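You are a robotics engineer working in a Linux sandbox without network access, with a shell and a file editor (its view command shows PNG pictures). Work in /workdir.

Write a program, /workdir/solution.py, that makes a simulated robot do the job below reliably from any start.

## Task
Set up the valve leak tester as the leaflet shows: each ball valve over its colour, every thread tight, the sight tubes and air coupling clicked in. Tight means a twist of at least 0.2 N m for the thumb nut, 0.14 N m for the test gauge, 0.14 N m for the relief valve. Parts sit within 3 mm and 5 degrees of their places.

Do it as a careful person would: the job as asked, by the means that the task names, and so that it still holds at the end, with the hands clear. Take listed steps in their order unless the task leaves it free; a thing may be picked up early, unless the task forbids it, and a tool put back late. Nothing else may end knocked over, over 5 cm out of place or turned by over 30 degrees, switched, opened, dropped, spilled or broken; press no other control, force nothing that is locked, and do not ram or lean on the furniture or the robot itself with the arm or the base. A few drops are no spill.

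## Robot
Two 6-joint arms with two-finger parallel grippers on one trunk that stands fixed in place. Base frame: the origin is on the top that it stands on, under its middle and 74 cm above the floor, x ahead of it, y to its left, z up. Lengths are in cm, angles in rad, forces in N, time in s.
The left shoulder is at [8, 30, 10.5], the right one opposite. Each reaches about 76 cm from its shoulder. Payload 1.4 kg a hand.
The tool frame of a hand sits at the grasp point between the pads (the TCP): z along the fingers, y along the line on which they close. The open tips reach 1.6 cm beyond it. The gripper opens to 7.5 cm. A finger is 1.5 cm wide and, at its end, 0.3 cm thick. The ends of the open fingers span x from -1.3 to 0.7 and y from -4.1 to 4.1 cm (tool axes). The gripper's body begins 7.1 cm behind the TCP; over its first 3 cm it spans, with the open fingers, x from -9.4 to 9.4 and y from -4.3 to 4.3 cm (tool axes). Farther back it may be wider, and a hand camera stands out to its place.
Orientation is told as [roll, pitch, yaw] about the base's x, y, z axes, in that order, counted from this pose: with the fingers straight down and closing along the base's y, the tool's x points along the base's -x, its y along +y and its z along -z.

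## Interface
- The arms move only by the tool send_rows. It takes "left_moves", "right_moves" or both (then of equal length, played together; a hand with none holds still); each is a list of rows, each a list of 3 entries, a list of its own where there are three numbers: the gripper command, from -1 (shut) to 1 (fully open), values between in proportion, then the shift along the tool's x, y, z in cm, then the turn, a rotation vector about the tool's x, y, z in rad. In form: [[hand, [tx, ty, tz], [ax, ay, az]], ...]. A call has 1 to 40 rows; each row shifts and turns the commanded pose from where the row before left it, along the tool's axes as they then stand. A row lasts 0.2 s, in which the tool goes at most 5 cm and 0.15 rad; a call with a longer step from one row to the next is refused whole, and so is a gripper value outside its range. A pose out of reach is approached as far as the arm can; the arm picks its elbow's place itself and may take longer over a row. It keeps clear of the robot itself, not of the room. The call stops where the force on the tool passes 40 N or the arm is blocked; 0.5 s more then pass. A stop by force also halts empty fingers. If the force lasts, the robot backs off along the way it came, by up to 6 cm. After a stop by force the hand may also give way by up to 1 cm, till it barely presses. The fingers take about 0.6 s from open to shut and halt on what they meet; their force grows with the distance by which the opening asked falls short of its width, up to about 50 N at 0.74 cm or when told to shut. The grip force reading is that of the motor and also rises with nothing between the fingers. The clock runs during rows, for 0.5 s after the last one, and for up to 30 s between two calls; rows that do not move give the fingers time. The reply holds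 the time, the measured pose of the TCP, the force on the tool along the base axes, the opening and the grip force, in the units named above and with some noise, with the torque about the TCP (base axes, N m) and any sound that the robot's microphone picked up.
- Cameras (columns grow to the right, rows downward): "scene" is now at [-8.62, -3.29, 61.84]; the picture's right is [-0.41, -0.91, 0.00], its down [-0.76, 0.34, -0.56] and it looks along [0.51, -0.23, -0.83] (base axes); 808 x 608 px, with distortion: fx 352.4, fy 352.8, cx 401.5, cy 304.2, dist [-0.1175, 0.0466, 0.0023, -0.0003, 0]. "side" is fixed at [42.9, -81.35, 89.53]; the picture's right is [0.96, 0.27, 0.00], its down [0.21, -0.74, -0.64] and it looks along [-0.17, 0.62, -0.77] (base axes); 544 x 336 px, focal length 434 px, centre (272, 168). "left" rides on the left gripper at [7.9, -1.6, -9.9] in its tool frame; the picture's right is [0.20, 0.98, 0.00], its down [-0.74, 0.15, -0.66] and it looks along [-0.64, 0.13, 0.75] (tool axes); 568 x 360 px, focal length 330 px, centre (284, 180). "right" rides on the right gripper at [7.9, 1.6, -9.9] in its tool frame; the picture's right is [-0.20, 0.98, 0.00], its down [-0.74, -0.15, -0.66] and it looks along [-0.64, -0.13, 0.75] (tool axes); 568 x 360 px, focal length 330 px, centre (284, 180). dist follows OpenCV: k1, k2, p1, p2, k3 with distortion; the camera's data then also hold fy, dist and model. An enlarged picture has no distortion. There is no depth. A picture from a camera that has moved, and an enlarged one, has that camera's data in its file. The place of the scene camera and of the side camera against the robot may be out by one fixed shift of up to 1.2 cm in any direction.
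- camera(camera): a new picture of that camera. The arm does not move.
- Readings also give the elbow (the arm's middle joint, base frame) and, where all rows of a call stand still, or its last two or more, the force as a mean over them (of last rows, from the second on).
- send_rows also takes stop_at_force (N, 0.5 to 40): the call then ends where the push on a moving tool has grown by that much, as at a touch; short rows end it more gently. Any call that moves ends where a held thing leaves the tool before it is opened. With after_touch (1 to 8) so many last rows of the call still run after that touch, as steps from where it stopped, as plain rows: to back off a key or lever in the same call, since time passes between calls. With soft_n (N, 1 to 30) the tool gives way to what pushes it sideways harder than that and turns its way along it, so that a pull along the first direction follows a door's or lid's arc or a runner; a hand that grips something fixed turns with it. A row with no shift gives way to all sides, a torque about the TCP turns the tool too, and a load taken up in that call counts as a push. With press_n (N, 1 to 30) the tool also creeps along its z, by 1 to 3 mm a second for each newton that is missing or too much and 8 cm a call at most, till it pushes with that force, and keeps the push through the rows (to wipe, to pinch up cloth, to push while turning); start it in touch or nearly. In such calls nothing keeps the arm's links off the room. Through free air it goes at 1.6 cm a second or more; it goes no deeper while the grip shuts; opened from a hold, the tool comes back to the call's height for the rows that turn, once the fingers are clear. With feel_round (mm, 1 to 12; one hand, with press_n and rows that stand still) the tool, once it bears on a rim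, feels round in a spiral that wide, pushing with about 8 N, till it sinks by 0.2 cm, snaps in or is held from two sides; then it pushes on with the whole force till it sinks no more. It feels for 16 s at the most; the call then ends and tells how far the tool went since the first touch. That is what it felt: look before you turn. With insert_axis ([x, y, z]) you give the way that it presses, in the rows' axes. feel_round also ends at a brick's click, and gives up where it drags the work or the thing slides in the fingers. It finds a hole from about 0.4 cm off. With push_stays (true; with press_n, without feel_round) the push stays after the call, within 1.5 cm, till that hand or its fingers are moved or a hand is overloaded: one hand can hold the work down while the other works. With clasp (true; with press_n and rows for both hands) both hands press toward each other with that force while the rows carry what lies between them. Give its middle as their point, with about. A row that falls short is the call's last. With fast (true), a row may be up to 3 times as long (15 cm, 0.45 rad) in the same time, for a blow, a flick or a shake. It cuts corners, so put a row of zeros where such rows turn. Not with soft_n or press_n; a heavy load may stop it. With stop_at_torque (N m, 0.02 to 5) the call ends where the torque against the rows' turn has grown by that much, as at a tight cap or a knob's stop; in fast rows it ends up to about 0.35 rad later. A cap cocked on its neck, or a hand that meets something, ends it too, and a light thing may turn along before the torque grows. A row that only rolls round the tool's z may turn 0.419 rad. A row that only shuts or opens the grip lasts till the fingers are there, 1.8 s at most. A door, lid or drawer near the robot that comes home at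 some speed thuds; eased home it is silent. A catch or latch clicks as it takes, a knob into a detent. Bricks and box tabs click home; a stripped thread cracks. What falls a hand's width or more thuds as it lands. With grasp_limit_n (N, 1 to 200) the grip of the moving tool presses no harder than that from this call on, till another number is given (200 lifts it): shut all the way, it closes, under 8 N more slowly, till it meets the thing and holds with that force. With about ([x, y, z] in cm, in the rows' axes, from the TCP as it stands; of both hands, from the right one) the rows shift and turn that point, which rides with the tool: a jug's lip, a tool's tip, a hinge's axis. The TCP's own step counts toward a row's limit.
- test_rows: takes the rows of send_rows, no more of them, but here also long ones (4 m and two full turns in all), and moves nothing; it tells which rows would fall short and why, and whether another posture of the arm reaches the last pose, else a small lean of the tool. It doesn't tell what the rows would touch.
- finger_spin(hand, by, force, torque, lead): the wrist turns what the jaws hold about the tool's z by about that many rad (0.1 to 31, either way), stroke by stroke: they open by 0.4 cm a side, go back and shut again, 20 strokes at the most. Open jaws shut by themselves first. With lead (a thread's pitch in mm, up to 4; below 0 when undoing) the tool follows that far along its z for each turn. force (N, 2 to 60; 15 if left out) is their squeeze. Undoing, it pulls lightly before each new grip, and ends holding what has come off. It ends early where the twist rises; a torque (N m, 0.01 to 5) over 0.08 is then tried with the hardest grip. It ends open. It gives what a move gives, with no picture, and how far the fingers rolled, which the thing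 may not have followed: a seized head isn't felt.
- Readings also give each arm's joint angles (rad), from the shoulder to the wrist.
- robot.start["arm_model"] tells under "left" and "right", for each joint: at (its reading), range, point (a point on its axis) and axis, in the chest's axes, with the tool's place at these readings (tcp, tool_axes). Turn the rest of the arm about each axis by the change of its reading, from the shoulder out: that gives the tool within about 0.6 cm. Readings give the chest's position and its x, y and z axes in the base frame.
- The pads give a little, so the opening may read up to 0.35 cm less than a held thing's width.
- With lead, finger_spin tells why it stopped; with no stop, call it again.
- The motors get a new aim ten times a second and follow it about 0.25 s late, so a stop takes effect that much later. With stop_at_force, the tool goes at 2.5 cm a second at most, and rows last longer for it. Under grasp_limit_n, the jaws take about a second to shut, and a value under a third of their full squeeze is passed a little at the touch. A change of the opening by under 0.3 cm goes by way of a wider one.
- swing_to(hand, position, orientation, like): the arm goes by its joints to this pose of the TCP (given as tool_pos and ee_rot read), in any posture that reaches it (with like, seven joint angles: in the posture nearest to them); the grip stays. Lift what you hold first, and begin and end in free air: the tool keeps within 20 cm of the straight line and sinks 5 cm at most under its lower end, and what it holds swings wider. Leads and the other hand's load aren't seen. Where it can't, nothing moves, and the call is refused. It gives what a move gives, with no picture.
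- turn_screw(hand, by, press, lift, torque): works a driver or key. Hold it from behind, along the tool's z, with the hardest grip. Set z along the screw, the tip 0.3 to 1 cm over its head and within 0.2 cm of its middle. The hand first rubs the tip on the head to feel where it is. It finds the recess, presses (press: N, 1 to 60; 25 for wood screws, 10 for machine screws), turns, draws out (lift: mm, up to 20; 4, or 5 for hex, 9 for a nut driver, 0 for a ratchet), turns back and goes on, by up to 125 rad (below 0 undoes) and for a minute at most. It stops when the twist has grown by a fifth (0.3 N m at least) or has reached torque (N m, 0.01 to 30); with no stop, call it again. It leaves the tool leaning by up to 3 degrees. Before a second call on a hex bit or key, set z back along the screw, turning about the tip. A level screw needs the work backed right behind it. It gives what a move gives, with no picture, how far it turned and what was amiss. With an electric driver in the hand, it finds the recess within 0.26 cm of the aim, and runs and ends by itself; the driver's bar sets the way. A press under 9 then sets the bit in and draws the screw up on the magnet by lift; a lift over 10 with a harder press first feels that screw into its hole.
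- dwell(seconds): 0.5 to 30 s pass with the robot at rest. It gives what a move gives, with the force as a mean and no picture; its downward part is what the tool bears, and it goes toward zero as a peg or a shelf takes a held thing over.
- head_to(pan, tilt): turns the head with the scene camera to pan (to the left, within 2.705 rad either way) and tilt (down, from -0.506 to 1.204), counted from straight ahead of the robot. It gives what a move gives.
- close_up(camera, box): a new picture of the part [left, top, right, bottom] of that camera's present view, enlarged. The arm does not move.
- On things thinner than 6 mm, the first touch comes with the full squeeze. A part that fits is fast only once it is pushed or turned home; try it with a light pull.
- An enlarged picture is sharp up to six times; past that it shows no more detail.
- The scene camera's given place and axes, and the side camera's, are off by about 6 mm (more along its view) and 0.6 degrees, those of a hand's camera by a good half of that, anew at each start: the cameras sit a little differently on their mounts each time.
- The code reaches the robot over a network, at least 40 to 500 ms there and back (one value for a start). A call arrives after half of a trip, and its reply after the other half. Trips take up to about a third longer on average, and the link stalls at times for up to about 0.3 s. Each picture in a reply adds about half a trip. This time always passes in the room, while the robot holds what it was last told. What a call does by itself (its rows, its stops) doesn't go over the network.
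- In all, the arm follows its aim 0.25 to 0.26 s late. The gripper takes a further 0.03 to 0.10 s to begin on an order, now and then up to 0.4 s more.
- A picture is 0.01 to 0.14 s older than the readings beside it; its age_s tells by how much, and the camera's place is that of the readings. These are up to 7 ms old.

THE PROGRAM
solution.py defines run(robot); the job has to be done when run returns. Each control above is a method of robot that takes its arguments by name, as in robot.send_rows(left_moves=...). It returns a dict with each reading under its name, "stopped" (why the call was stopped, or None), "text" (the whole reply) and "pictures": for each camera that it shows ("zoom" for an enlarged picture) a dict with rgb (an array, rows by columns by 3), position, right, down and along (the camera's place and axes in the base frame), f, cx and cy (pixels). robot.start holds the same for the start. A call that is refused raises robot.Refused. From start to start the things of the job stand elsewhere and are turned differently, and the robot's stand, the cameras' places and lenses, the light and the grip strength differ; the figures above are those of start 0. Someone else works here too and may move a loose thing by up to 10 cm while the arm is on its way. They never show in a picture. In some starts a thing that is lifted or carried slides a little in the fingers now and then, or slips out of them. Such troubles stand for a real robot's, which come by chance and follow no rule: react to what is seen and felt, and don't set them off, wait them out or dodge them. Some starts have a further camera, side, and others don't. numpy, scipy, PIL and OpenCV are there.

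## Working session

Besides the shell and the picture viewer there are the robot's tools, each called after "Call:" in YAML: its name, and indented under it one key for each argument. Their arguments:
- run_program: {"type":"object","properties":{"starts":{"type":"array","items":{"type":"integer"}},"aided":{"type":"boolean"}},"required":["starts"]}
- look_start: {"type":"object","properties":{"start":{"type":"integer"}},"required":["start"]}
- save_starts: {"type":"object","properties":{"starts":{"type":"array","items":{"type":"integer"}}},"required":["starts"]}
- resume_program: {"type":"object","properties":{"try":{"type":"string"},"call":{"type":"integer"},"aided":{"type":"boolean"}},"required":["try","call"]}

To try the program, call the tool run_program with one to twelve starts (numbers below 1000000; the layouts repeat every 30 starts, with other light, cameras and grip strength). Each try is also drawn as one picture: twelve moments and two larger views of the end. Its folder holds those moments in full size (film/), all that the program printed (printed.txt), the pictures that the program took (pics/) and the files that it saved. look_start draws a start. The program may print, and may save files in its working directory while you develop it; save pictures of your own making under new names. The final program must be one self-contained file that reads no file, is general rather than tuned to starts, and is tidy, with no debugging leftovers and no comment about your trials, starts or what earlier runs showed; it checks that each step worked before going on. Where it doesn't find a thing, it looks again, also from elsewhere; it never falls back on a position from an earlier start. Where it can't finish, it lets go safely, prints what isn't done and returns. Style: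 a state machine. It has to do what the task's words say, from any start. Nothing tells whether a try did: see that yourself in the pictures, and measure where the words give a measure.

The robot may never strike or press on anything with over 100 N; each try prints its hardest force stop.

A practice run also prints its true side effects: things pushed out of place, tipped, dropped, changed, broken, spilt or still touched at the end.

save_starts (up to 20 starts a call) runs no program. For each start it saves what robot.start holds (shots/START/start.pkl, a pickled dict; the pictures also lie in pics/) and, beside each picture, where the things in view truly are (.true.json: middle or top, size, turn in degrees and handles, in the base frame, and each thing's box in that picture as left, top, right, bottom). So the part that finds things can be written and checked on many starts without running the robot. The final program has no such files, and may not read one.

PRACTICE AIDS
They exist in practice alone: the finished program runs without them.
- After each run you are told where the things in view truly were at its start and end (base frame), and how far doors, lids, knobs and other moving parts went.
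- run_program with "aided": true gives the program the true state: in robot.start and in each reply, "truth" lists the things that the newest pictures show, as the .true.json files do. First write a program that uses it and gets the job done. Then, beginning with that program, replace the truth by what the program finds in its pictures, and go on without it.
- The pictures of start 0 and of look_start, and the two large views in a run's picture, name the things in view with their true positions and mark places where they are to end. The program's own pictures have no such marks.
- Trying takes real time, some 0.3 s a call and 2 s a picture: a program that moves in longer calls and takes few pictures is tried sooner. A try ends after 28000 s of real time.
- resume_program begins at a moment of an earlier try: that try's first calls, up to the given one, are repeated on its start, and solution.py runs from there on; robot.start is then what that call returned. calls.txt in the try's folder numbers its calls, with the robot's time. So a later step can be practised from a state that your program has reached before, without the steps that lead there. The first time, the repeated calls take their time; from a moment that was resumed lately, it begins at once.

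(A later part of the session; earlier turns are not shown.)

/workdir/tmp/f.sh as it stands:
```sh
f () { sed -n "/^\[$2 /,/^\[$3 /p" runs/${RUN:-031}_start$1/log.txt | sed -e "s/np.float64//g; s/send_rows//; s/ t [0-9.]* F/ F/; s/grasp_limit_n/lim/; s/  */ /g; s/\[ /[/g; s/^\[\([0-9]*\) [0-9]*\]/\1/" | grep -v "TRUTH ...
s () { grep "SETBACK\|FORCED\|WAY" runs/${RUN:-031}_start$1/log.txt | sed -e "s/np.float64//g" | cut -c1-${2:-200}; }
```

Call:
run_program:
  starts: [91,92,96,97,100,102,104,107,109,111,115,118]
  aided: true

```text
start 91: the program ran to its end; ended at 1759 s after 919 calls; force stops 0; side effects: none; picture: runs/036_start91/film.png
truly, at the start (base frame, cm): ball valve middle [17.1, 58.0, 2.3], turned -166.0 degrees; ball valve middle [20.4, 63.5, 2.3], turned -166.0 degrees; ball valve middle [22.7, 54.6, 2.3], turned -166.0 degrees; ball valve middle [16.0, 62.4, 2.3], turned -166.0 degrees; ball valve middle [21.5, 59.1, 2.3], turned -166.0 degrees; ball valve middle [18.2, 53.5, 2.3], turned -166.0 degrees; clamp plate middle [41.5, 36.0, 1.8], turned -83.0 degrees; thumb nut middle [29.1, 58.5, 0.8], turned 159.0 degrees; thumb nut middle [41.0, 55.9, 0.8], turned 152.0 degrees; sight tube middle [20.9, 10.2, 3.8], turned -154.0 degrees; sight tube middle [23.0, 6.0, 3.8], turned -154.0 degrees; sight tube middle [25.0, 1.9, 3.8], turned -154.0 degrees; sight tube middle [25.1, 12.2, 3.8], turned -154.0 degrees; sight tube middle [27.1, 8.0, 3.8], turned -154.0 degrees; sight tube middle [29.1, 3.9, 3.8], turned -154.0 degrees; test gauge middle [40.7, 3.8, 2.6], turned -61.0 degrees
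truly, at the end (base frame, cm): ball valve middle [25.7, 28.6, 2.8], turned 131.0 degrees; ball valve middle [25.7, 39.4, 2.8], turned 152.0 degrees; ball valve middle [25.7, 35.8, 2.8], turned 154.0 degrees; ball valve middle [25.7, 32.2, 2.8], turned 116.0 degrees; ball valve middle [25.7, 43.0, 2.8], turned 167.0 degrees; ball valve middle [25.7, 25.0, 2.8], turned 127.0 degrees; clamp plate middle [25.8, 34.0, 3.7], turned -90.0 degrees; thumb nut middle [25.7, 47.8, 5.1], turned -99.0 degrees; thumb nut middle [25.7, 20.2, 5.0], turned -15.0 degrees; sight tube middle [25.8, 39.4, 6.5], turned -145.0 degrees; sight tube middle [25.8, 32.2, 6.5], turned -22.0 degrees; sight tube middle [25.8, 25.0, 6.4], turned -141.0 degrees; sight tube middle [25.8, 43.0, 6.5], turned -78.0 degrees; sight tube middle [25.8, 35.8, 6.5], turned -151.0 degrees; sight tube middle [25.8, 28.6, 6.5], turned -148.0 degrees; test gauge middle [32.1, 41.8, 3.8], turned 70.0 degrees
FORCED DROP air coupling
Setback: the arm was stopped on its way.
FORCED DROP sight tube 4
Setback: the arm was stopped on its way.
The leak tester is set up.

start 92: the program ran to its end; ended at 1013 s after 481 calls; force stops 0; side effects: none; picture: runs/036_start92/film.png
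truly, at the start (base frame, cm): ball valve middle [25.4, 60.1, 2.3], turned -175.0 degrees; ball valve middle [29.5, 65.1, 2.3], turned -175.0 degrees; ball valve middle [30.4, 56.0, 2.3], turned -175.0 degrees; ball valve middle [25.0, 64.7, 2.3], turned -175.0 degrees; ball valve middle [30.0, 60.6, 2.3], turned -175.0 degrees; ball valve middle [25.8, 55.5, 2.3], turned -175.0 degrees; clamp plate middle [41.6, 34.9, 1.8], turned -100.0 degrees; thumb nut middle [43.1, 56.8, 0.8], turned -148.0 degrees; thumb nut middle [36.5, 60.8, 0.8], turned -161.0 degrees; sight tube middle [14.7, 14.3, 3.8], turned -159.0 degrees; sight tube middle [16.3, 10.1, 3.8], turned -159.0 degrees; sight tube middle [18.0, 5.8, 3.8], turned -159.0 degrees; sight tube middle [18.9, 16.0, 3.8], turned -159.0 degrees; sight tube middle [20.6, 11.7, 3.8], turned -159.0 degrees; sight tube middle [22.3, 7.5, 3.8], turned -159.0 degrees; test gauge middle [40.8, 7.7, 2.6], turned -58.0 degrees
truly, at the end (base frame, cm): ball valve middle [25.7, 43.0, 2.8], turned -171.0 degrees; ball valve middle [25.7, 39.4, 2.8], turned -135.0 degrees; ball valve middle [25.7, 35.8, 2.8], turned 155.0 degrees; ball valve middle [25.7, 32.2, 2.8], turned 142.0 degrees; ball valve middle [25.7, 28.6, 2.8], turned 130.0 degrees; ball valve middle [25.7, 25.0, 2.8], turned 120.0 degrees; clamp plate middle [25.8, 34.0, 3.7], turned -90.0 degrees; thumb nut middle [25.5, 20.6, 6.1], turned -145.0 degrees; thumb nut middle [25.7, 47.8, 5.1], turned 40.0 degrees; sight tube middle [14.7, 14.3, 3.8], turned -159.0 degrees; sight tube middle [16.3, 10.1, 3.8], turned -159.0 degrees; sight tube middle [18.0, 5.8, 3.8], turned -159.0 degrees; sight tube middle [18.9, 16.0, 3.8], turned -159.0 degrees; sight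 tube middle [20.6, 11.7, 3.8], turned -159.0 degrees; sight tube middle [22.3, 7.5, 3.8], turned -159.0 degrees; test gauge middle [40.8, 7.7, 2.6], turned -58.0 degrees
FORCED DROP ball valve 1
Setback: the arm was stopped on its way.
Setback: the arm was stopped on its way.
Setback: the nut is not seen to sit well.
Setback: the nut is not seen on its seat.
Setback: the nut is not seen on its seat.
Setback: the nut is not seen on its seat.
Setback: the nut is not seen on its seat.
Setback: the nut is not seen on its seat.
Setback: the nut is not seen on its seat.
Setback: the nut is not seen on its seat.
Setback: the nut is not seen on its seat.
Setback: the nut is not seen on its seat.
Setback: the nut is not seen on its seat.
Setback: the nut is not seen on its seat.
Setback: the nut is not seen on its seat.
Not done: run down thumb nut 2
Not done: tighten thumb nut 2
Not done: tighten thumb nut 1
Not done: place gauge
Not done: run down gauge
Not done: tighten gauge
Not done: place relief valve
Not done: run down relief valve
Not done: tighten relief valve
Not done: place air coupling
Not done: place sight tube 1
Not done: place sight tube 2
Not done: place sight tube 3
Not done: place sight tube 4
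Not done: place sight tube 5
Not done: place sight tube 6
Not done: park 
Not done: inspect

start 96: the program ran to its end; ended at 1620 s after 752 calls; force stops 0; side effects: none; picture: runs/036_start96/film.png
truly, at the start (base frame, cm): ball valve middle [10.1, -15.5, 2.3], turned -106.0 degrees; ball valve middle [7.0, -9.7, 2.3], turned -106.0 degrees; ball valve middle [15.9, -12.4, 2.3], turned -106.0 degrees; ball valve middle [5.7, -14.2, 2.3], turned -106.0 degrees; ball valve middle [11.5, -11.1, 2.3], turned -106.0 degrees; ball valve middle [14.6, -16.8, 2.3], turned -106.0 degrees; clamp plate middle [42.5, -3.4, 1.8], turned -31.0 degrees; thumb nut middle [17.6, 13.9, 0.8], turned -141.0 degrees; thumb nut middle [15.2, 4.9, 0.8], turned -156.0 degrees; sight tube middle [39.6, -31.0, 3.8], turned -169.0 degrees; sight tube middle [40.5, -35.5, 3.8], turned -169.0 degrees; sight tube middle [41.3, -40.0, 3.8], turned -169.0 degrees; sight tube middle [44.1, -30.1, 3.8], turned -169.0 degrees; sight tube middle [45.0, -34.6, 3.8], turned -169.0 degrees; sight tube middle [45.8, -39.1, 3.8], turned -169.0 degrees; test gauge middle [61.4, -24.3, 2.6], turned -39.0 degrees
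truly, at the end (base frame, cm): ball valve middle [33.3, -18.1, 2.8], turned -119.0 degrees; ball valve middle [35.9, -20.7, 2.8], turned -116.0 degrees; ball valve middle [28.2, -13.1, 2.8], turned -130.0 degrees; ball valve middle [30.8, -15.6, 2.8], turned -117.0 degrees; ball valve middle [23.1, -8.0, 2.8], turned -129.0 degrees; ball valve middle [25.7, -10.5, 2.8], turned -100.0 degrees; clamp plate middle [29.5, -14.3, 3.7], turned -45.0 degrees; thumb nut middle [39.2, -24.1, 5.0], turned 6.0 degrees; thumb nut middle [19.7, -4.6, 5.1], turned -84.0 degrees; sight tube middle [23.2, -8.0, 6.5], turned -115.0 degrees; sight tube middle [28.2, -13.1, 6.5], turned -153.0 degrees; sight tube middle [33.3, -18.2, 6.5], turned -160.0 degrees; sight tube middle [25.7, -10.5, 6.5], turned 66.0 degrees; sight tube middle [30.8, -15.6, 6.5], turned -153.0 degrees; sight tube middle [35.9, -20.7, 6.4], turned -150.0 degrees; test gauge middle [28.5, -4.3, 3.8], turned 3.0 degrees
FORCED DROP thumb nut 1
Setback: the arm was stopped on its way.
FORCED DROP sight tube 2
Setback: the arm was stopped on its way.
The leak tester is set up.

start 97: the program ran to its end; ended at 1689 s after 752 calls; force stops 0; side effects: none; picture: runs/036_start97/film.png
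truly, at the start (base frame, cm): ball valve middle [7.0, -11.4, 2.3], turned -174.0 degrees; ball valve middle [11.1, -6.4, 2.3], turned -174.0 degrees; ball valve middle [12.1, -15.5, 2.3], turned -174.0 degrees; ball valve middle [6.6, -6.9, 2.3], turned -174.0 degrees; ball valve middle [11.6, -10.9, 2.3], turned -174.0 degrees; ball valve middle [7.5, -16.0, 2.3], turned -174.0 degrees; clamp plate middle [44.3, -2.5, 1.8], turned -53.0 degrees; thumb nut middle [25.3, 14.6, 0.8], turned -161.0 degrees; thumb nut middle [11.6, 7.8, 0.8], turned -156.0 degrees; sight tube middle [34.8, -42.3, 3.8], turned -111.0 degrees; sight tube middle [39.1, -43.9, 3.8], turned -111.0 degrees; sight tube middle [43.4, -45.5, 3.8], turned -111.0 degrees; sight tube middle [36.4, -38.0, 3.8], turned -111.0 degrees; sight tube middle [40.8, -39.6, 3.8], turned -111.0 degrees; sight tube middle [45.1, -41.2, 3.8], turned -111.0 degrees; test gauge middle [48.2, -31.7, 2.6], turned -61.0 degrees
truly, at the end (base frame, cm): ball valve middle [33.3, -18.1, 2.8], turned 173.0 degrees; ball valve middle [35.9, -20.7, 2.8], turned 117.0 degrees; ball valve middle [28.2, -13.0, 2.8], turned 167.0 degrees; ball valve middle [30.8, -15.6, 2.8], turned -151.0 degrees; ball valve middle [23.1, -8.0, 2.8], turned 164.0 degrees; ball valve middle [25.7, -10.5, 2.8], turned 178.0 degrees; clamp plate middle [29.5, -14.3, 3.7], turned -45.0 degrees; thumb nut middle [39.2, -24.1, 5.0], turned -50.0 degrees; thumb nut middle [19.7, -4.6, 5.0], turned 163.0 degrees; sight tube middle [28.2, -13.0, 6.4], turned -91.0 degrees; sight tube middle [33.3, -18.1, 6.4], turned -85.0 degrees; sight tube middle [35.9, -20.7, 6.4], turned -91.0 degrees; sight tube middle [23.1, -7.9, 6.4], turned -25.0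 degrees; sight tube middle [25.7, -10.5, 6.4], turned -89.0 degrees; sight tube middle [30.8, -15.6, 6.4], turned -93.0 degrees; test gauge middle [28.5, -4.3, 3.8], turned -110.0 degrees
FORCED DROP ball valve 4
Setback: the arm was stopped on its way.
FORCED DROP sight tube 1
Setback: the arm was stopped on its way.
The leak tester is set up.

start 100: the program ran to its end; ended at 683 s after 290 calls; force stops 0; side effects: none; picture: runs/036_start100/film.png
truly, at the start (base frame, cm): ball valve middle [13.2, 60.6, 2.3], turned 173.0 degrees; ball valve middle [18.3, 64.6, 2.3], turned 173.0 degrees; ball valve middle [17.2, 55.5, 2.3], turned 173.0 degrees; ball valve middle [13.7, 65.2, 2.3], turned 173.0 degrees; ball valve middle [17.8, 60.1, 2.3], turned 173.0 degrees; ball valve middle [12.7, 56.0, 2.3], turned 173.0 degrees; clamp plate middle [33.8, 34.2, 1.8], turned -83.0 degrees; thumb nut middle [26.7, 63.6, 0.8], turned 158.0 degrees; thumb nut middle [33.5, 54.0, 0.8], turned 177.0 degrees; sight tube middle [15.6, 10.0, 3.8], turned 170.0 degrees; sight tube middle [14.8, 5.5, 3.8], turned 170.0 degrees; sight tube middle [14.1, 1.0, 3.8], turned 170.0 degrees; sight tube middle [20.1, 9.3, 3.8], turned 170.0 degrees; sight tube middle [19.4, 4.7, 3.8], turned 170.0 degrees; sight tube middle [18.6, 0.2, 3.8], turned 170.0 degrees; test gauge middle [37.2, 7.3, 2.6], turned -85.0 degrees
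truly, at the end (base frame, cm): ball valve middle [9.1, 19.6, 1.3], turned 101.0 degrees; ball valve middle [18.4, 64.6, 2.3], turned 174.0 degrees; ball valve middle [15.7, 35.8, 2.8], turned 178.0 degrees; ball valve middle [15.7, 32.2, 2.8], turned 40.0 degrees; ball valve middle [15.7, 43.0, 2.8], turned 168.0 degrees; ball valve middle [15.7, 39.4, 2.8], turned 172.0 degrees; clamp plate middle [33.8, 34.2, 1.8], turned -83.0 degrees; thumb nut middle [26.7, 63.6, 0.8], turned 158.0 degrees; thumb nut middle [33.5, 54.0, 0.8], turned 177.0 degrees; sight tube middle [15.6, 10.0, 3.8], turned 170.0 degrees; sight tube middle [14.8, 5.5, 3.8], turned 170.0 degrees; sight tube middle [14.1, 1.0, 3.8], turned 170.0 degrees; sight tube middle [20.1, 9.3, 3.8], turned 170.0 degrees; sight tube middle [19.4, 4.7, 3.8], turned 170.0 degrees; sight tube middle [18.6, 0.2, 3.8], turned 170.0 degrees; test gauge middle [37.2, 7.3, 2.6], turned -85.0 degrees
FORCED DROP ball valve 5
Setback: the arm was stopped on its way.
Setback: the fingers missed the valve.
Setback: the arm was stopped on its way.
Setback: the arm was stopped on its way.
Setback: the arm was stopped on its way.
Setback: the arm was stopped on its way.
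Setback: the arm was stopped on its way.
Setback: the arm was stopped on its way.
Setback: the arm was stopped on its way.
Setback: the arm was stopped on its way.
Setback: the arm was stopped on its way.
Setback: the arm was stopped on its way.
Not done: place ball valve 5
Not done: place ball valve 6
Not done: place clamp plate
Not done: place thumb nut 1
Not done: run down thumb nut 1
Not done: place thumb nut 2
Not done: run down thumb nut 2
Not done: tighten thumb nut 2
Not done: tighten thumb nut 1
Not done: place gauge
Not done: run down gauge
Not done: tighten gauge
Not done: place relief valve
Not done: run down relief valve
Not done: tighten relief valve
Not done: place air coupling
Not done: place sight tube 1
Not done: place sight tube 2
Not done: place sight tube 3
Not done: place sight tube 4
Not done: place sight tube 5
Not done: place sight tube 6
Not done: park 
Not done: inspect

start 102: the program ran to its end; ended at 1445 s after 735 calls; force stops 0; side effects: none; picture: runs/036_start102/film.png
truly, at the start (base frame, cm): ball valve middle [17.2, 60.3, 2.3], turned 164.0 degrees; ball valve middle [22.9, 63.5, 2.3], turned 164.0 degrees; ball valve middle [20.4, 54.6, 2.3], turned 164.0 degrees; ball valve middle [18.5, 64.8, 2.3], turned 164.0 degrees; ball valve middle [21.7, 59.1, 2.3], turned 164.0 degrees; ball valve middle [16.0, 55.9, 2.3], turned 164.0 degrees; clamp plate middle [43.5, 35.8, 1.8], turned -80.0 degrees; thumb nut middle [30.9, 56.2, 0.8], turned -169.0 degrees; sight tube middle [22.1, 9.8, 3.8], turned -171.0 degrees; sight tube middle [22.8, 5.3, 3.8], turned -171.0 degrees; sight tube middle [23.6, 0.8, 3.8], turned -171.0 degrees; sight tube middle [26.6, 10.6, 3.8], turned -171.0 degrees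; sight tube middle [27.4, 6.1, 3.8], turned -171.0 degrees; sight tube middle [28.1, 1.5, 3.8], turned -171.0 degrees; test gauge middle [42.5, 7.4, 2.6], turned -59.0 degrees; relief valve middle [39.9, 11.7, 2.7], turned -59.0 degrees
truly, at the end (base frame, cm): ball valve middle [25.7, 28.6, 2.8], turned 101.0 degrees; ball valve middle [25.7, 25.0, 2.8], turned 97.0 degrees; ball valve middle [25.7, 35.8, 2.8], turned 121.0 degrees; ball valve middle [25.7, 32.2, 2.8], turned 90.0 degrees; ball valve middle [25.7, 43.0, 2.8], turned 136.0 degrees; ball valve middle [25.7, 39.4, 2.8], turned 110.0 degrees; clamp plate middle [25.8, 34.0, 3.7], turned -90.0 degrees; thumb nut middle [25.7, 47.8, 5.1], turned -24.0 degrees; thumb nut middle [25.7, 20.2, 5.0], turned 94.0 degrees; sight tube middle [25.8, 39.4, 6.5], turned -24.0 degrees; sight tube middle [25.8, 32.2, 6.5], turned 157.0 degrees; sight tube middle [25.8, 25.0, 6.4], turned -156.0 degrees; sight tube middle [25.8, 43.0, 6.5], turned -74.0 degrees; sight tube middle [25.8, 35.8, 6.5], turned -156.0 degrees; sight tube middle [25.8, 28.6, 6.5], turned -168.0 degrees; test gauge middle [32.1, 41.8, 3.8], turned -3.0 degrees
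FORCED DROP relief valve
Setback: the arm was stopped on its way.
FORCED DROP sight tube 4
Setback: the arm was stopped on its way.
The leak tester is set up.

start 104: the program ran to its end; ended at 1598 s after 820 calls; force stops 0; side effects: none; picture: runs/036_start104/film.png
truly, at the start (base frame, cm): ball valve middle [12.4, 54.1, 2.3], turned 160.0 degrees; ball valve middle [18.3, 56.9, 2.3], turned 160.0 degrees; ball valve middle [15.1, 48.2, 2.3], turned 160.0 degrees; ball valve middle [14.0, 58.5, 2.3], turned 160.0 degrees; ball valve middle [16.7, 52.6, 2.3], turned 160.0 degrees; ball valve middle [10.8, 49.8, 2.3], turned 160.0 degrees; clamp plate middle [44.3, 34.3, 1.8], turned -94.0 degrees; thumb nut middle [22.9, 67.1, 0.8], turned 162.0 degrees; thumb nut middle [28.6, 61.1, 0.8], turned 163.0 degrees; sight tube middle [19.6, 13.5, 3.8], turned 154.0 degrees; sight tube middle [17.6, 9.4, 3.8], turned 154.0 degrees; sight tube middle [15.7, 5.2, 3.8], turned 154.0 degrees; sight tube middle [23.8, 11.5, 3.8], turned 154.0 degrees; sight tube middle [21.8, 7.4, 3.8], turned 154.0 degrees; sight tube middle [19.8, 3.2, 3.8], turned 154.0 degrees; test gauge middle [39.4, 7.3, 2.6], turned -98.0 degrees
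truly, at the end (base frame, cm): ball valve middle [25.7, 28.6, 2.8], turned 79.0 degrees; ball valve middle [25.7, 25.0, 2.8], turned 90.0 degrees; ball valve middle [25.7, 35.8, 2.8], turned 113.0 degrees; ball valve middle [25.7, 32.2, 2.8], turned 91.0 degrees; ball valve middle [25.7, 43.0, 2.8], turned 128.0 degrees; ball valve middle [25.7, 39.4, 2.8], turned 108.0 degrees; clamp plate middle [25.7, 34.0, 3.7], turned -90.0 degrees; thumb nut middle [25.7, 20.2, 5.0], turned 10.0 degrees; thumb nut middle [25.7, 47.8, 5.1], turned 34.0 degrees; sight tube middle [25.8, 43.0, 6.5], turned -132.0 degrees; sight tube middle [25.7, 35.8, 6.5], turned 152.0 degrees; sight tube middle [25.7, 28.6, 6.5], turned -170.0 degrees; sight tube middle [25.8, 39.4, 6.5], turned 155.0 degrees; sight tube middle [25.7, 32.2, 6.5], turned 115.0 degrees; sight tube middle [25.7, 25.0, 6.4], turned 174.0 degrees; test gauge middle [32.1, 41.8, 3.8], turned -20.0 degrees
FORCED DROP clamp plate
Setback: the arm was stopped on its way.
Setback: the nut does not go in.
FORCED DROP sight tube 4
Setback: the arm was stopped on its way.
The leak tester is set up.

start 107: the program ran to its end; ended at 1578 s after 733 calls; force stops 0; side effects: none; picture: runs/036_start107/film.png
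truly, at the start (base frame, cm): ball valve middle [12.9, 62.3, 2.3], turned 166.0 degrees; ball valve middle [18.5, 65.7, 2.3], turned 166.0 degrees; ball valve middle [16.3, 56.7, 2.3], turned 166.0 degrees; ball valve middle [14.0, 66.8, 2.3], turned 166.0 degrees; ball valve middle [17.4, 61.2, 2.3], turned 166.0 degrees; ball valve middle [11.8, 57.8, 2.3], turned 166.0 degrees; clamp plate middle [41.2, 32.7, 1.8], turned -90.0 degrees; thumb nut middle [26.4, 63.7, 0.8], turned 154.0 degrees; thumb nut middle [38.6, 54.5, 0.8], turned 145.0 degrees; sight tube middle [19.6, 10.7, 3.8], turned 153.0 degrees; sight tube middle [17.5, 6.6, 3.8], turned 153.0 degrees; sight tube middle [15.4, 2.5, 3.8], turned 153.0 degrees; sight tube middle [23.7, 8.6, 3.8], turned 153.0 degrees; sight tube middle [21.6, 4.5, 3.8], turned 153.0 degrees; sight tube middle [19.5, 0.4, 3.8], turned 153.0 degrees; test gauge middle [33.1, 8.2, 2.6], turned -98.0 degrees
truly, at the end (base frame, cm): ball valve middle [25.7, 28.6, 2.8], turned 85.0 degrees; ball valve middle [25.7, 25.0, 2.8], turned 83.0 degrees; ball valve middle [25.7, 35.8, 2.8], turned 114.0 degrees; ball valve middle [25.7, 32.2, 2.8], turned 95.0 degrees; ball valve middle [25.7, 43.0, 2.8], turned 130.0 degrees; ball valve middle [25.7, 39.4, 2.8], turned 114.0 degrees; clamp plate middle [25.8, 34.0, 3.7], turned -90.0 degrees; thumb nut middle [25.7, 20.2, 5.0], turned -18.0 degrees; thumb nut middle [25.7, 47.8, 5.1], turned -68.0 degrees; sight tube middle [25.8, 43.0, 6.5], turned -128.0 degrees; sight tube middle [25.8, 35.8, 6.5], turned 154.0 degrees; sight tube middle [25.8, 28.6, 6.5], turned -170.0 degrees; sight tube middle [25.8, 39.4, 6.5], turned 114.0 degrees; sight tube middle [25.8, 32.2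, 6.5], turned 168.0 degrees; sight tube middle [25.7, 25.0, 6.4], turned 175.0 degrees; test gauge middle [32.1, 41.8, 3.8], turned -14.0 degrees
FORCED DROP thumb nut 2
Setback: the arm was stopped on its way.
FORCED DROP sight tube 2
Setback: the arm was stopped on its way.
The leak tester is set up.

start 109: the program ran to its end; ended at 2371 s after 1002 calls; force stops 0; side effects: none; picture: runs/036_start109/film.png
truly, at the start (base frame, cm): ball valve middle [4.8, 52.3, 2.3], turned 166.0 degrees; ball valve middle [10.4, 55.6, 2.3], turned 166.0 degrees; ball valve middle [8.1, 46.7, 2.3], turned 166.0 degrees; ball valve middle [5.9, 56.8, 2.3], turned 166.0 degrees; ball valve middle [9.2, 51.2, 2.3], turned 166.0 degrees; ball valve middle [3.6, 47.8, 2.3], turned 166.0 degrees; clamp plate middle [34.5, 37.0, 1.8], turned -88.0 degrees; thumb nut middle [28.1, 61.2, 0.8], turned 165.0 degrees; thumb nut middle [34.8, 56.1, 0.8], turned 150.0 degrees; sight tube middle [11.0, 8.9, 3.8], turned -165.0 degrees; sight tube middle [12.2, 4.5, 3.8], turned -165.0 degrees; sight tube middle [13.4, 0.0, 3.8], turned -165.0 degrees; sight tube middle [15.4, 10.1, 3.8], turned -165.0 degrees; sight tube middle [16.6, 5.7, 3.8], turned -165.0 degrees; sight tube middle [17.8, 1.2, 3.8], turned -165.0 degrees; test gauge middle [28.0, 9.5, 2.6], turned -121.0 degrees
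truly, at the end (base frame, cm): ball valve middle [15.7, 28.6, 2.8], turned 106.0 degrees; ball valve middle [15.7, 25.0, 2.8], turned 96.0 degrees; ball valve middle [15.7, 35.8, 2.8], turned 153.0 degrees; ball valve middle [15.7, 32.2, 2.8], turned 30.0 degrees; ball valve middle [15.7, 43.0, 2.8], turned 168.0 degrees; ball valve middle [15.7, 39.4, 2.8], turned 141.0 degrees; clamp plate middle [15.8, 34.0, 3.7], turned -90.0 degrees; thumb nut middle [15.7, 47.8, 5.0], turned 56.0 degrees; thumb nut middle [15.7, 20.2, 5.0], turned -5.0 degrees; sight tube middle [11.0, 8.9, 3.8], turned -165.0 degrees; sight tube middle [12.2, 4.5, 3.8], turned -165.0 degrees; sight tube middle [13.4, 0.0, 3.8], turned -165.0 degrees; sight tube middle [-8.9, 42.7, 3.2], turned 79.0 degrees; sight tube middle [16.6, 5.7, 3.8], turned -165.0 degrees; sight tube middle [17.8, 1.2, 3.8], turned -165.0 degrees; test gauge middle [22.1, 41.8, 3.8], turned -11.0 degrees
FORCED DROP thumb nut 1
Setback: the arm was stopped on its way.
Setback: something is in the way.
FORCED DROP sight tube 1
Setback: the arm was stopped on its way.
Setback: something is in the way.
Setback: something is in the way.
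Setback: something is in the way.
Setback: something is in the way.
Setback: something is in the way.
Setback: something is in the way.
Setback: something is in the way.
Setback: something is in the way.
Setback: the arm was stopped on its way.
Not done: place sight tube 1
Not done: place sight tube 2
Not done: place sight tube 3
Not done: place sight tube 4
Not done: place sight tube 5
Not done: place sight tube 6
Not done: park 
Not done: inspect

start 111: the program ran to its end; ended at 1711 s after 894 calls; force stops 0; side effects: none; picture: runs/036_start111/film.png
truly, at the start (base frame, cm): ball valve middle [11.1, 66.3, 2.3], turned 155.0 degrees; ball valve middle [17.2, 68.5, 2.3], turned 155.0 degrees; ball valve middle [13.3, 60.2, 2.3], turned 155.0 degrees; ball valve middle [13.1, 70.5, 2.3], turned 155.0 degrees; ball valve middle [15.2, 64.3, 2.3], turned 155.0 degrees; ball valve middle [9.1, 62.2, 2.3], turned 155.0 degrees; clamp plate middle [39.0, 38.8, 1.8], turned -82.0 degrees; thumb nut middle [23.4, 70.8, 0.8], turned -174.0 degrees; thumb nut middle [42.0, 57.8, 0.8], turned 149.0 degrees; sight tube middle [12.5, 17.2, 3.8], turned -149.0 degrees; sight tube middle [14.8, 13.3, 3.8], turned -149.0 degrees; sight tube middle [17.2, 9.3, 3.8], turned -149.0 degrees; sight tube middle [16.4, 19.6, 3.8], turned -149.0 degrees; sight tube middle [18.8, 15.6, 3.8], turned -149.0 degrees; sight tube middle [21.2, 11.7, 3.8], turned -149.0 degrees; test gauge middle [34.7, 9.2, 2.6], turned -82.0 degrees
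truly, at the end (base frame, cm): ball valve middle [20.7, 33.6, 2.8], turned 107.0 degrees; ball valve middle [20.7, 30.0, 2.8], turned 41.0 degrees; ball valve middle [20.7, 40.8, 2.8], turned 105.0 degrees; ball valve middle [20.7, 37.2, 2.8], turned 40.0 degrees; ball valve middle [20.7, 48.0, 2.8], turned 140.0 degrees; ball valve middle [20.7, 44.4, 2.8], turned 105.0 degrees; clamp plate middle [20.7, 39.0, 3.7], turned -90.0 degrees; thumb nut middle [20.7, 52.8, 5.1], turned 132.0 degrees; thumb nut middle [20.7, 25.2, 5.0], turned -104.0 degrees; sight tube middle [20.7, 44.3, 6.5], turned -150.0 degrees; sight tube middle [20.7, 37.1, 6.5], turned -132.0 degrees; sight tube middle [20.7, 29.9, 6.4], turned -129.0 degrees; sight tube middle [20.7, 47.9, 6.5], turned -35.0 degrees; sight tube middle [20.7, 40.7, 6.5], turned -134.0 degrees; sight tube middle [20.7, 33.5, 6.5], turned -150.0 degrees; test gauge middle [27.1, 46.8, 3.8], turned -6.0 degrees
FORCED DROP air coupling
Setback: the arm was stopped on its way.
FORCED DROP sight tube 1
Setback: the arm was stopped on its way.
The leak tester is set up.

start 115: the program ran to its end; ended at 1937 s after 910 calls; force stops 0; side effects: none; picture: runs/036_start115/film.png
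truly, at the start (base frame, cm): ball valve middle [11.0, 61.2, 2.3], turned 143.0 degrees; ball valve middle [17.5, 62.1, 2.3], turned 143.0 degrees; ball valve middle [11.9, 54.8, 2.3], turned 143.0 degrees; ball valve middle [13.8, 64.9, 2.3], turned 143.0 degrees; ball valve middle [14.7, 58.4, 2.3], turned 143.0 degrees; ball valve middle [8.2, 57.6, 2.3], turned 143.0 degrees; clamp plate middle [42.5, 32.8, 1.8], turned -84.0 degrees; thumb nut middle [30.9, 63.7, 0.8], turned -152.0 degrees; thumb nut middle [48.6, 51.8, 0.8], turned 176.0 degrees; sight tube middle [22.5, 13.5, 3.8], turned 166.0 degrees; sight tube middle [21.3, 9.0, 3.8], turned 166.0 degrees; sight tube middle [20.2, 4.5, 3.8], turned 166.0 degrees; sight tube middle [26.9, 12.3, 3.8], turned 166.0 degrees; sight tube middle [25.8, 7.9, 3.8], turned 166.0 degrees; sight tube middle [24.7, 3.4, 3.8], turned 166.0 degrees; test gauge middle [46.4, 7.9, 2.6], turned -76.0 degrees
truly, at the end (base frame, cm): ball valve middle [25.7, 28.6, 2.8], turned 58.0 degrees; ball valve middle [25.7, 39.4, 2.8], turned 108.0 degrees; ball valve middle [25.7, 32.2, 2.8], turned 73.0 degrees; ball valve middle [25.7, 35.8, 2.8], turned 82.0 degrees; ball valve middle [25.7, 43.0, 2.8], turned 92.0 degrees; ball valve middle [25.7, 25.0, 2.8], turned 54.0 degrees; clamp plate middle [25.8, 34.0, 3.7], turned -90.0 degrees; thumb nut middle [25.7, 47.8, 5.0], turned 132.0 degrees; thumb nut middle [25.7, 20.2, 5.0], turned -51.0 degrees; sight tube middle [25.8, 43.0, 6.4], turned -127.0 degrees; sight tube middle [25.8, 35.8, 6.4], turned 155.0 degrees; sight tube middle [25.8, 28.6, 6.4], turned -168.0 degrees; sight tube middle [25.8, 39.4, 6.4], turned 95.0 degrees; sight tube middle [25.8, 32.2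, 6.4], turned 170.0 degrees; sight tube middle [25.8, 25.0, 6.4], turned 177.0 degrees; test gauge middle [32.1, 41.8, 3.8], turned 67.0 degrees
FORCED DROP air coupling
Setback: the arm was stopped on its way.
Setback: the coupling has not clicked in.
Setback: the coupling does not go in.
Setback: the coupling does not go in.
FORCED DROP sight tube 2
Setback: the arm was stopped on its way.
The leak tester is set up.

start 118: the program ran to its end; ended at 1695 s after 809 calls; force stops 0; side effects: none; picture: runs/036_start118/film.png
truly, at the start (base frame, cm): ball valve middle [11.8, 63.4, 2.3], turned -171.0 degrees; ball valve middle [15.7, 68.7, 2.3], turned -171.0 degrees; ball valve middle [17.1, 59.6, 2.3], turned -171.0 degrees; ball valve middle [11.1, 67.9, 2.3], turned -171.0 degrees; ball valve middle [16.4, 64.1, 2.3], turned -171.0 degrees; ball valve middle [12.5, 58.9, 2.3], turned -171.0 degrees; clamp plate middle [38.8, 39.7, 1.8], turned -91.0 degrees; thumb nut middle [23.0, 65.7, 0.8], turned -158.0 degrees; thumb nut middle [32.2, 64.4, 0.8], turned -171.0 degrees; sight tube middle [18.4, 15.4, 3.8], turned -176.0 degrees; sight tube middle [18.7, 10.8, 3.8], turned -176.0 degrees; sight tube middle [19.0, 6.2, 3.8], turned -176.0 degrees; sight tube middle [22.9, 15.8, 3.8], turned -176.0 degrees; sight tube middle [23.3, 11.2, 3.8], turned -176.0 degrees; sight tube middle [23.6, 6.6, 3.8], turned -176.0 degrees; test gauge middle [33.2, 9.4, 2.6], turned -100.0 degrees
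truly, at the end (base frame, cm): ball valve middle [20.7, 33.6, 2.8], turned 161.0 degrees; ball valve middle [20.7, 30.0, 2.8], turned 132.0 degrees; ball valve middle [20.7, 37.2, 2.8], turned 155.0 degrees; ball valve middle [20.7, 40.8, 2.8], turned 142.0 degrees; ball valve middle [20.7, 48.0, 2.8], turned 165.0 degrees; ball valve middle [20.7, 44.4, 2.8], turned 166.0 degrees; clamp plate middle [20.7, 39.0, 3.7], turned -90.0 degrees; thumb nut middle [20.7, 52.8, 5.1], turned 31.0 degrees; thumb nut middle [20.7, 25.2, 5.0], turned 41.0 degrees; sight tube middle [20.7, 44.4, 6.5], turned 168.0 degrees; sight tube middle [20.7, 37.2, 6.5], turned -155.0 degrees; sight tube middle [20.7, 30.0, 6.4], turned -155.0 degrees; sight tube middle [20.8, 48.0, 6.5], turned 94.0 degrees; sight tube middle [20.7, 40.8, 6.5], turned 169.0 degrees; sight tube middle [20.7, 33.6, 6.5], turned -172.0 degrees; test gauge middle [27.1, 46.8, 3.8], turned -4.0 degrees
FORCED DROP clamp plate
Setback: the arm was stopped on its way.
FORCED DROP sight tube 1
Setback: the arm was stopped on its way.
The leak tester is set up.
```

```bash
cd /workdir; sed -i 's/RUN:-031/RUN:-036/g' tmp/f.sh; . tmp/f.sh; s 92 200 | head -8; grep -n "STATE place thumb nut 2" runs/036_start92/log.txt | head
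```

```text
[35 69] FORCED DROP ball valve 1 3 17
[36 72] SETBACK Setback('the arm was stopped on its way') ['carry:2012', 'travel:1659', 'go:1139']
[49 98] WAY lean 0.815 at [25.7 60.4  2.5] grip 0.000 1.300 tool tilt -0.340 cost 0 rest False 2s
[271 562] SETBACK Setback('the arm was stopped on its way') ['carry:2012', 'travel:1659', 'go:1139']
[287 595] WAY lean 7.192 at [38.  51.6  0.1] grip 17.189 2.750 tool tilt 10.000 cost 11.228 rest False 3s
[306 631] SETBACK Setback('the nut is not seen to sit well') ['let_go:2066']
[334 692] WAY lean 3.761 at [16.2 22.5  0. ] grip 5.730 2.750 tool tilt 2.489 cost 32.159 rest False 3s
[355 735] SETBACK Setback('the nut is not seen on its seat') ['run_down:2085', 'reach_round:1897']
625:[261 542] STATE place thumb nut 2
674:[287 595] STATE place thumb nut 2
778:[334 692] STATE place thumb nut 2
```

```bash
cd /workdir; ls; wc -l src/*.py; cat tmp/f.sh
```

```text
base0.py
base1.py
build.py
cal1.py
cal2.py
col0.py
dev.py
dev_fit.py
dev_fit2.py
dev_models.py
drop.py
drop2.py
exp1.py
exp2.py
exp3.py
exp4.py
exp5.py
exp6.py
exp_drop.py
exp_self.py
exp_spin.py
fin1.py
fin2.py
full.py
geo1.py
geo2.py
ins.py
kin0.py
lag0.py
lag1.py
lg.sh
misses.py
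mock.py
mock2.py
mont.py
off.py
par.sh
pics
runs
seats.py
seg.sh
shots
sig.py
slides.py
solution.py
src
start0
t1.py
t10.py
t11.py
t12.py
t13.py
t14.py
t15.py
t16.py
t17.py
t18.py
t19.py
t2.py
t20.py
t21.py
t22.py
t23.py
t24.py
t25.py
t26.py
t27.py
t28.py
t29.py
t3.py
t30.py
t31.py
t4.py
t5.py
t6.py
t7.py
t8.py
t9.py
t_col.py
t_find.py
t_self.py
t_self2.py
tmp
truth.py
vis0.py
   164 src/a_head.py
   122 src/b_shape.py
   145 src/c_models.py
   135 src/d_view.py
   375 src/e_world.py
   236 src/f_arm.py
   516 src/g_job.py
   592 src/h_job.py
  2285 total
f () { sed -n "/^\[$2 /,/^\[$3 /p" runs/${RUN:-036}_start$1/log.txt | sed -e "s/np.float64//g; s/send_rows//; s/ t [0-9.]* F/ F/; s/grasp_limit_n/lim/; s/  */ /g; s/\[ /[/g; s/^\[\([0-9]*\) [0-9]*\]/\1/" | grep -v "TRUTH\|checkpoint\|^[0-9]* $" | cut -c1-${4:-250}; }
s () { grep "SETBACK\|FORCED\|WAY" runs/${RUN:-036}_start$1/log.txt | sed -e "s/np.float64//g" | cut -c1-${2:-200}; }
```

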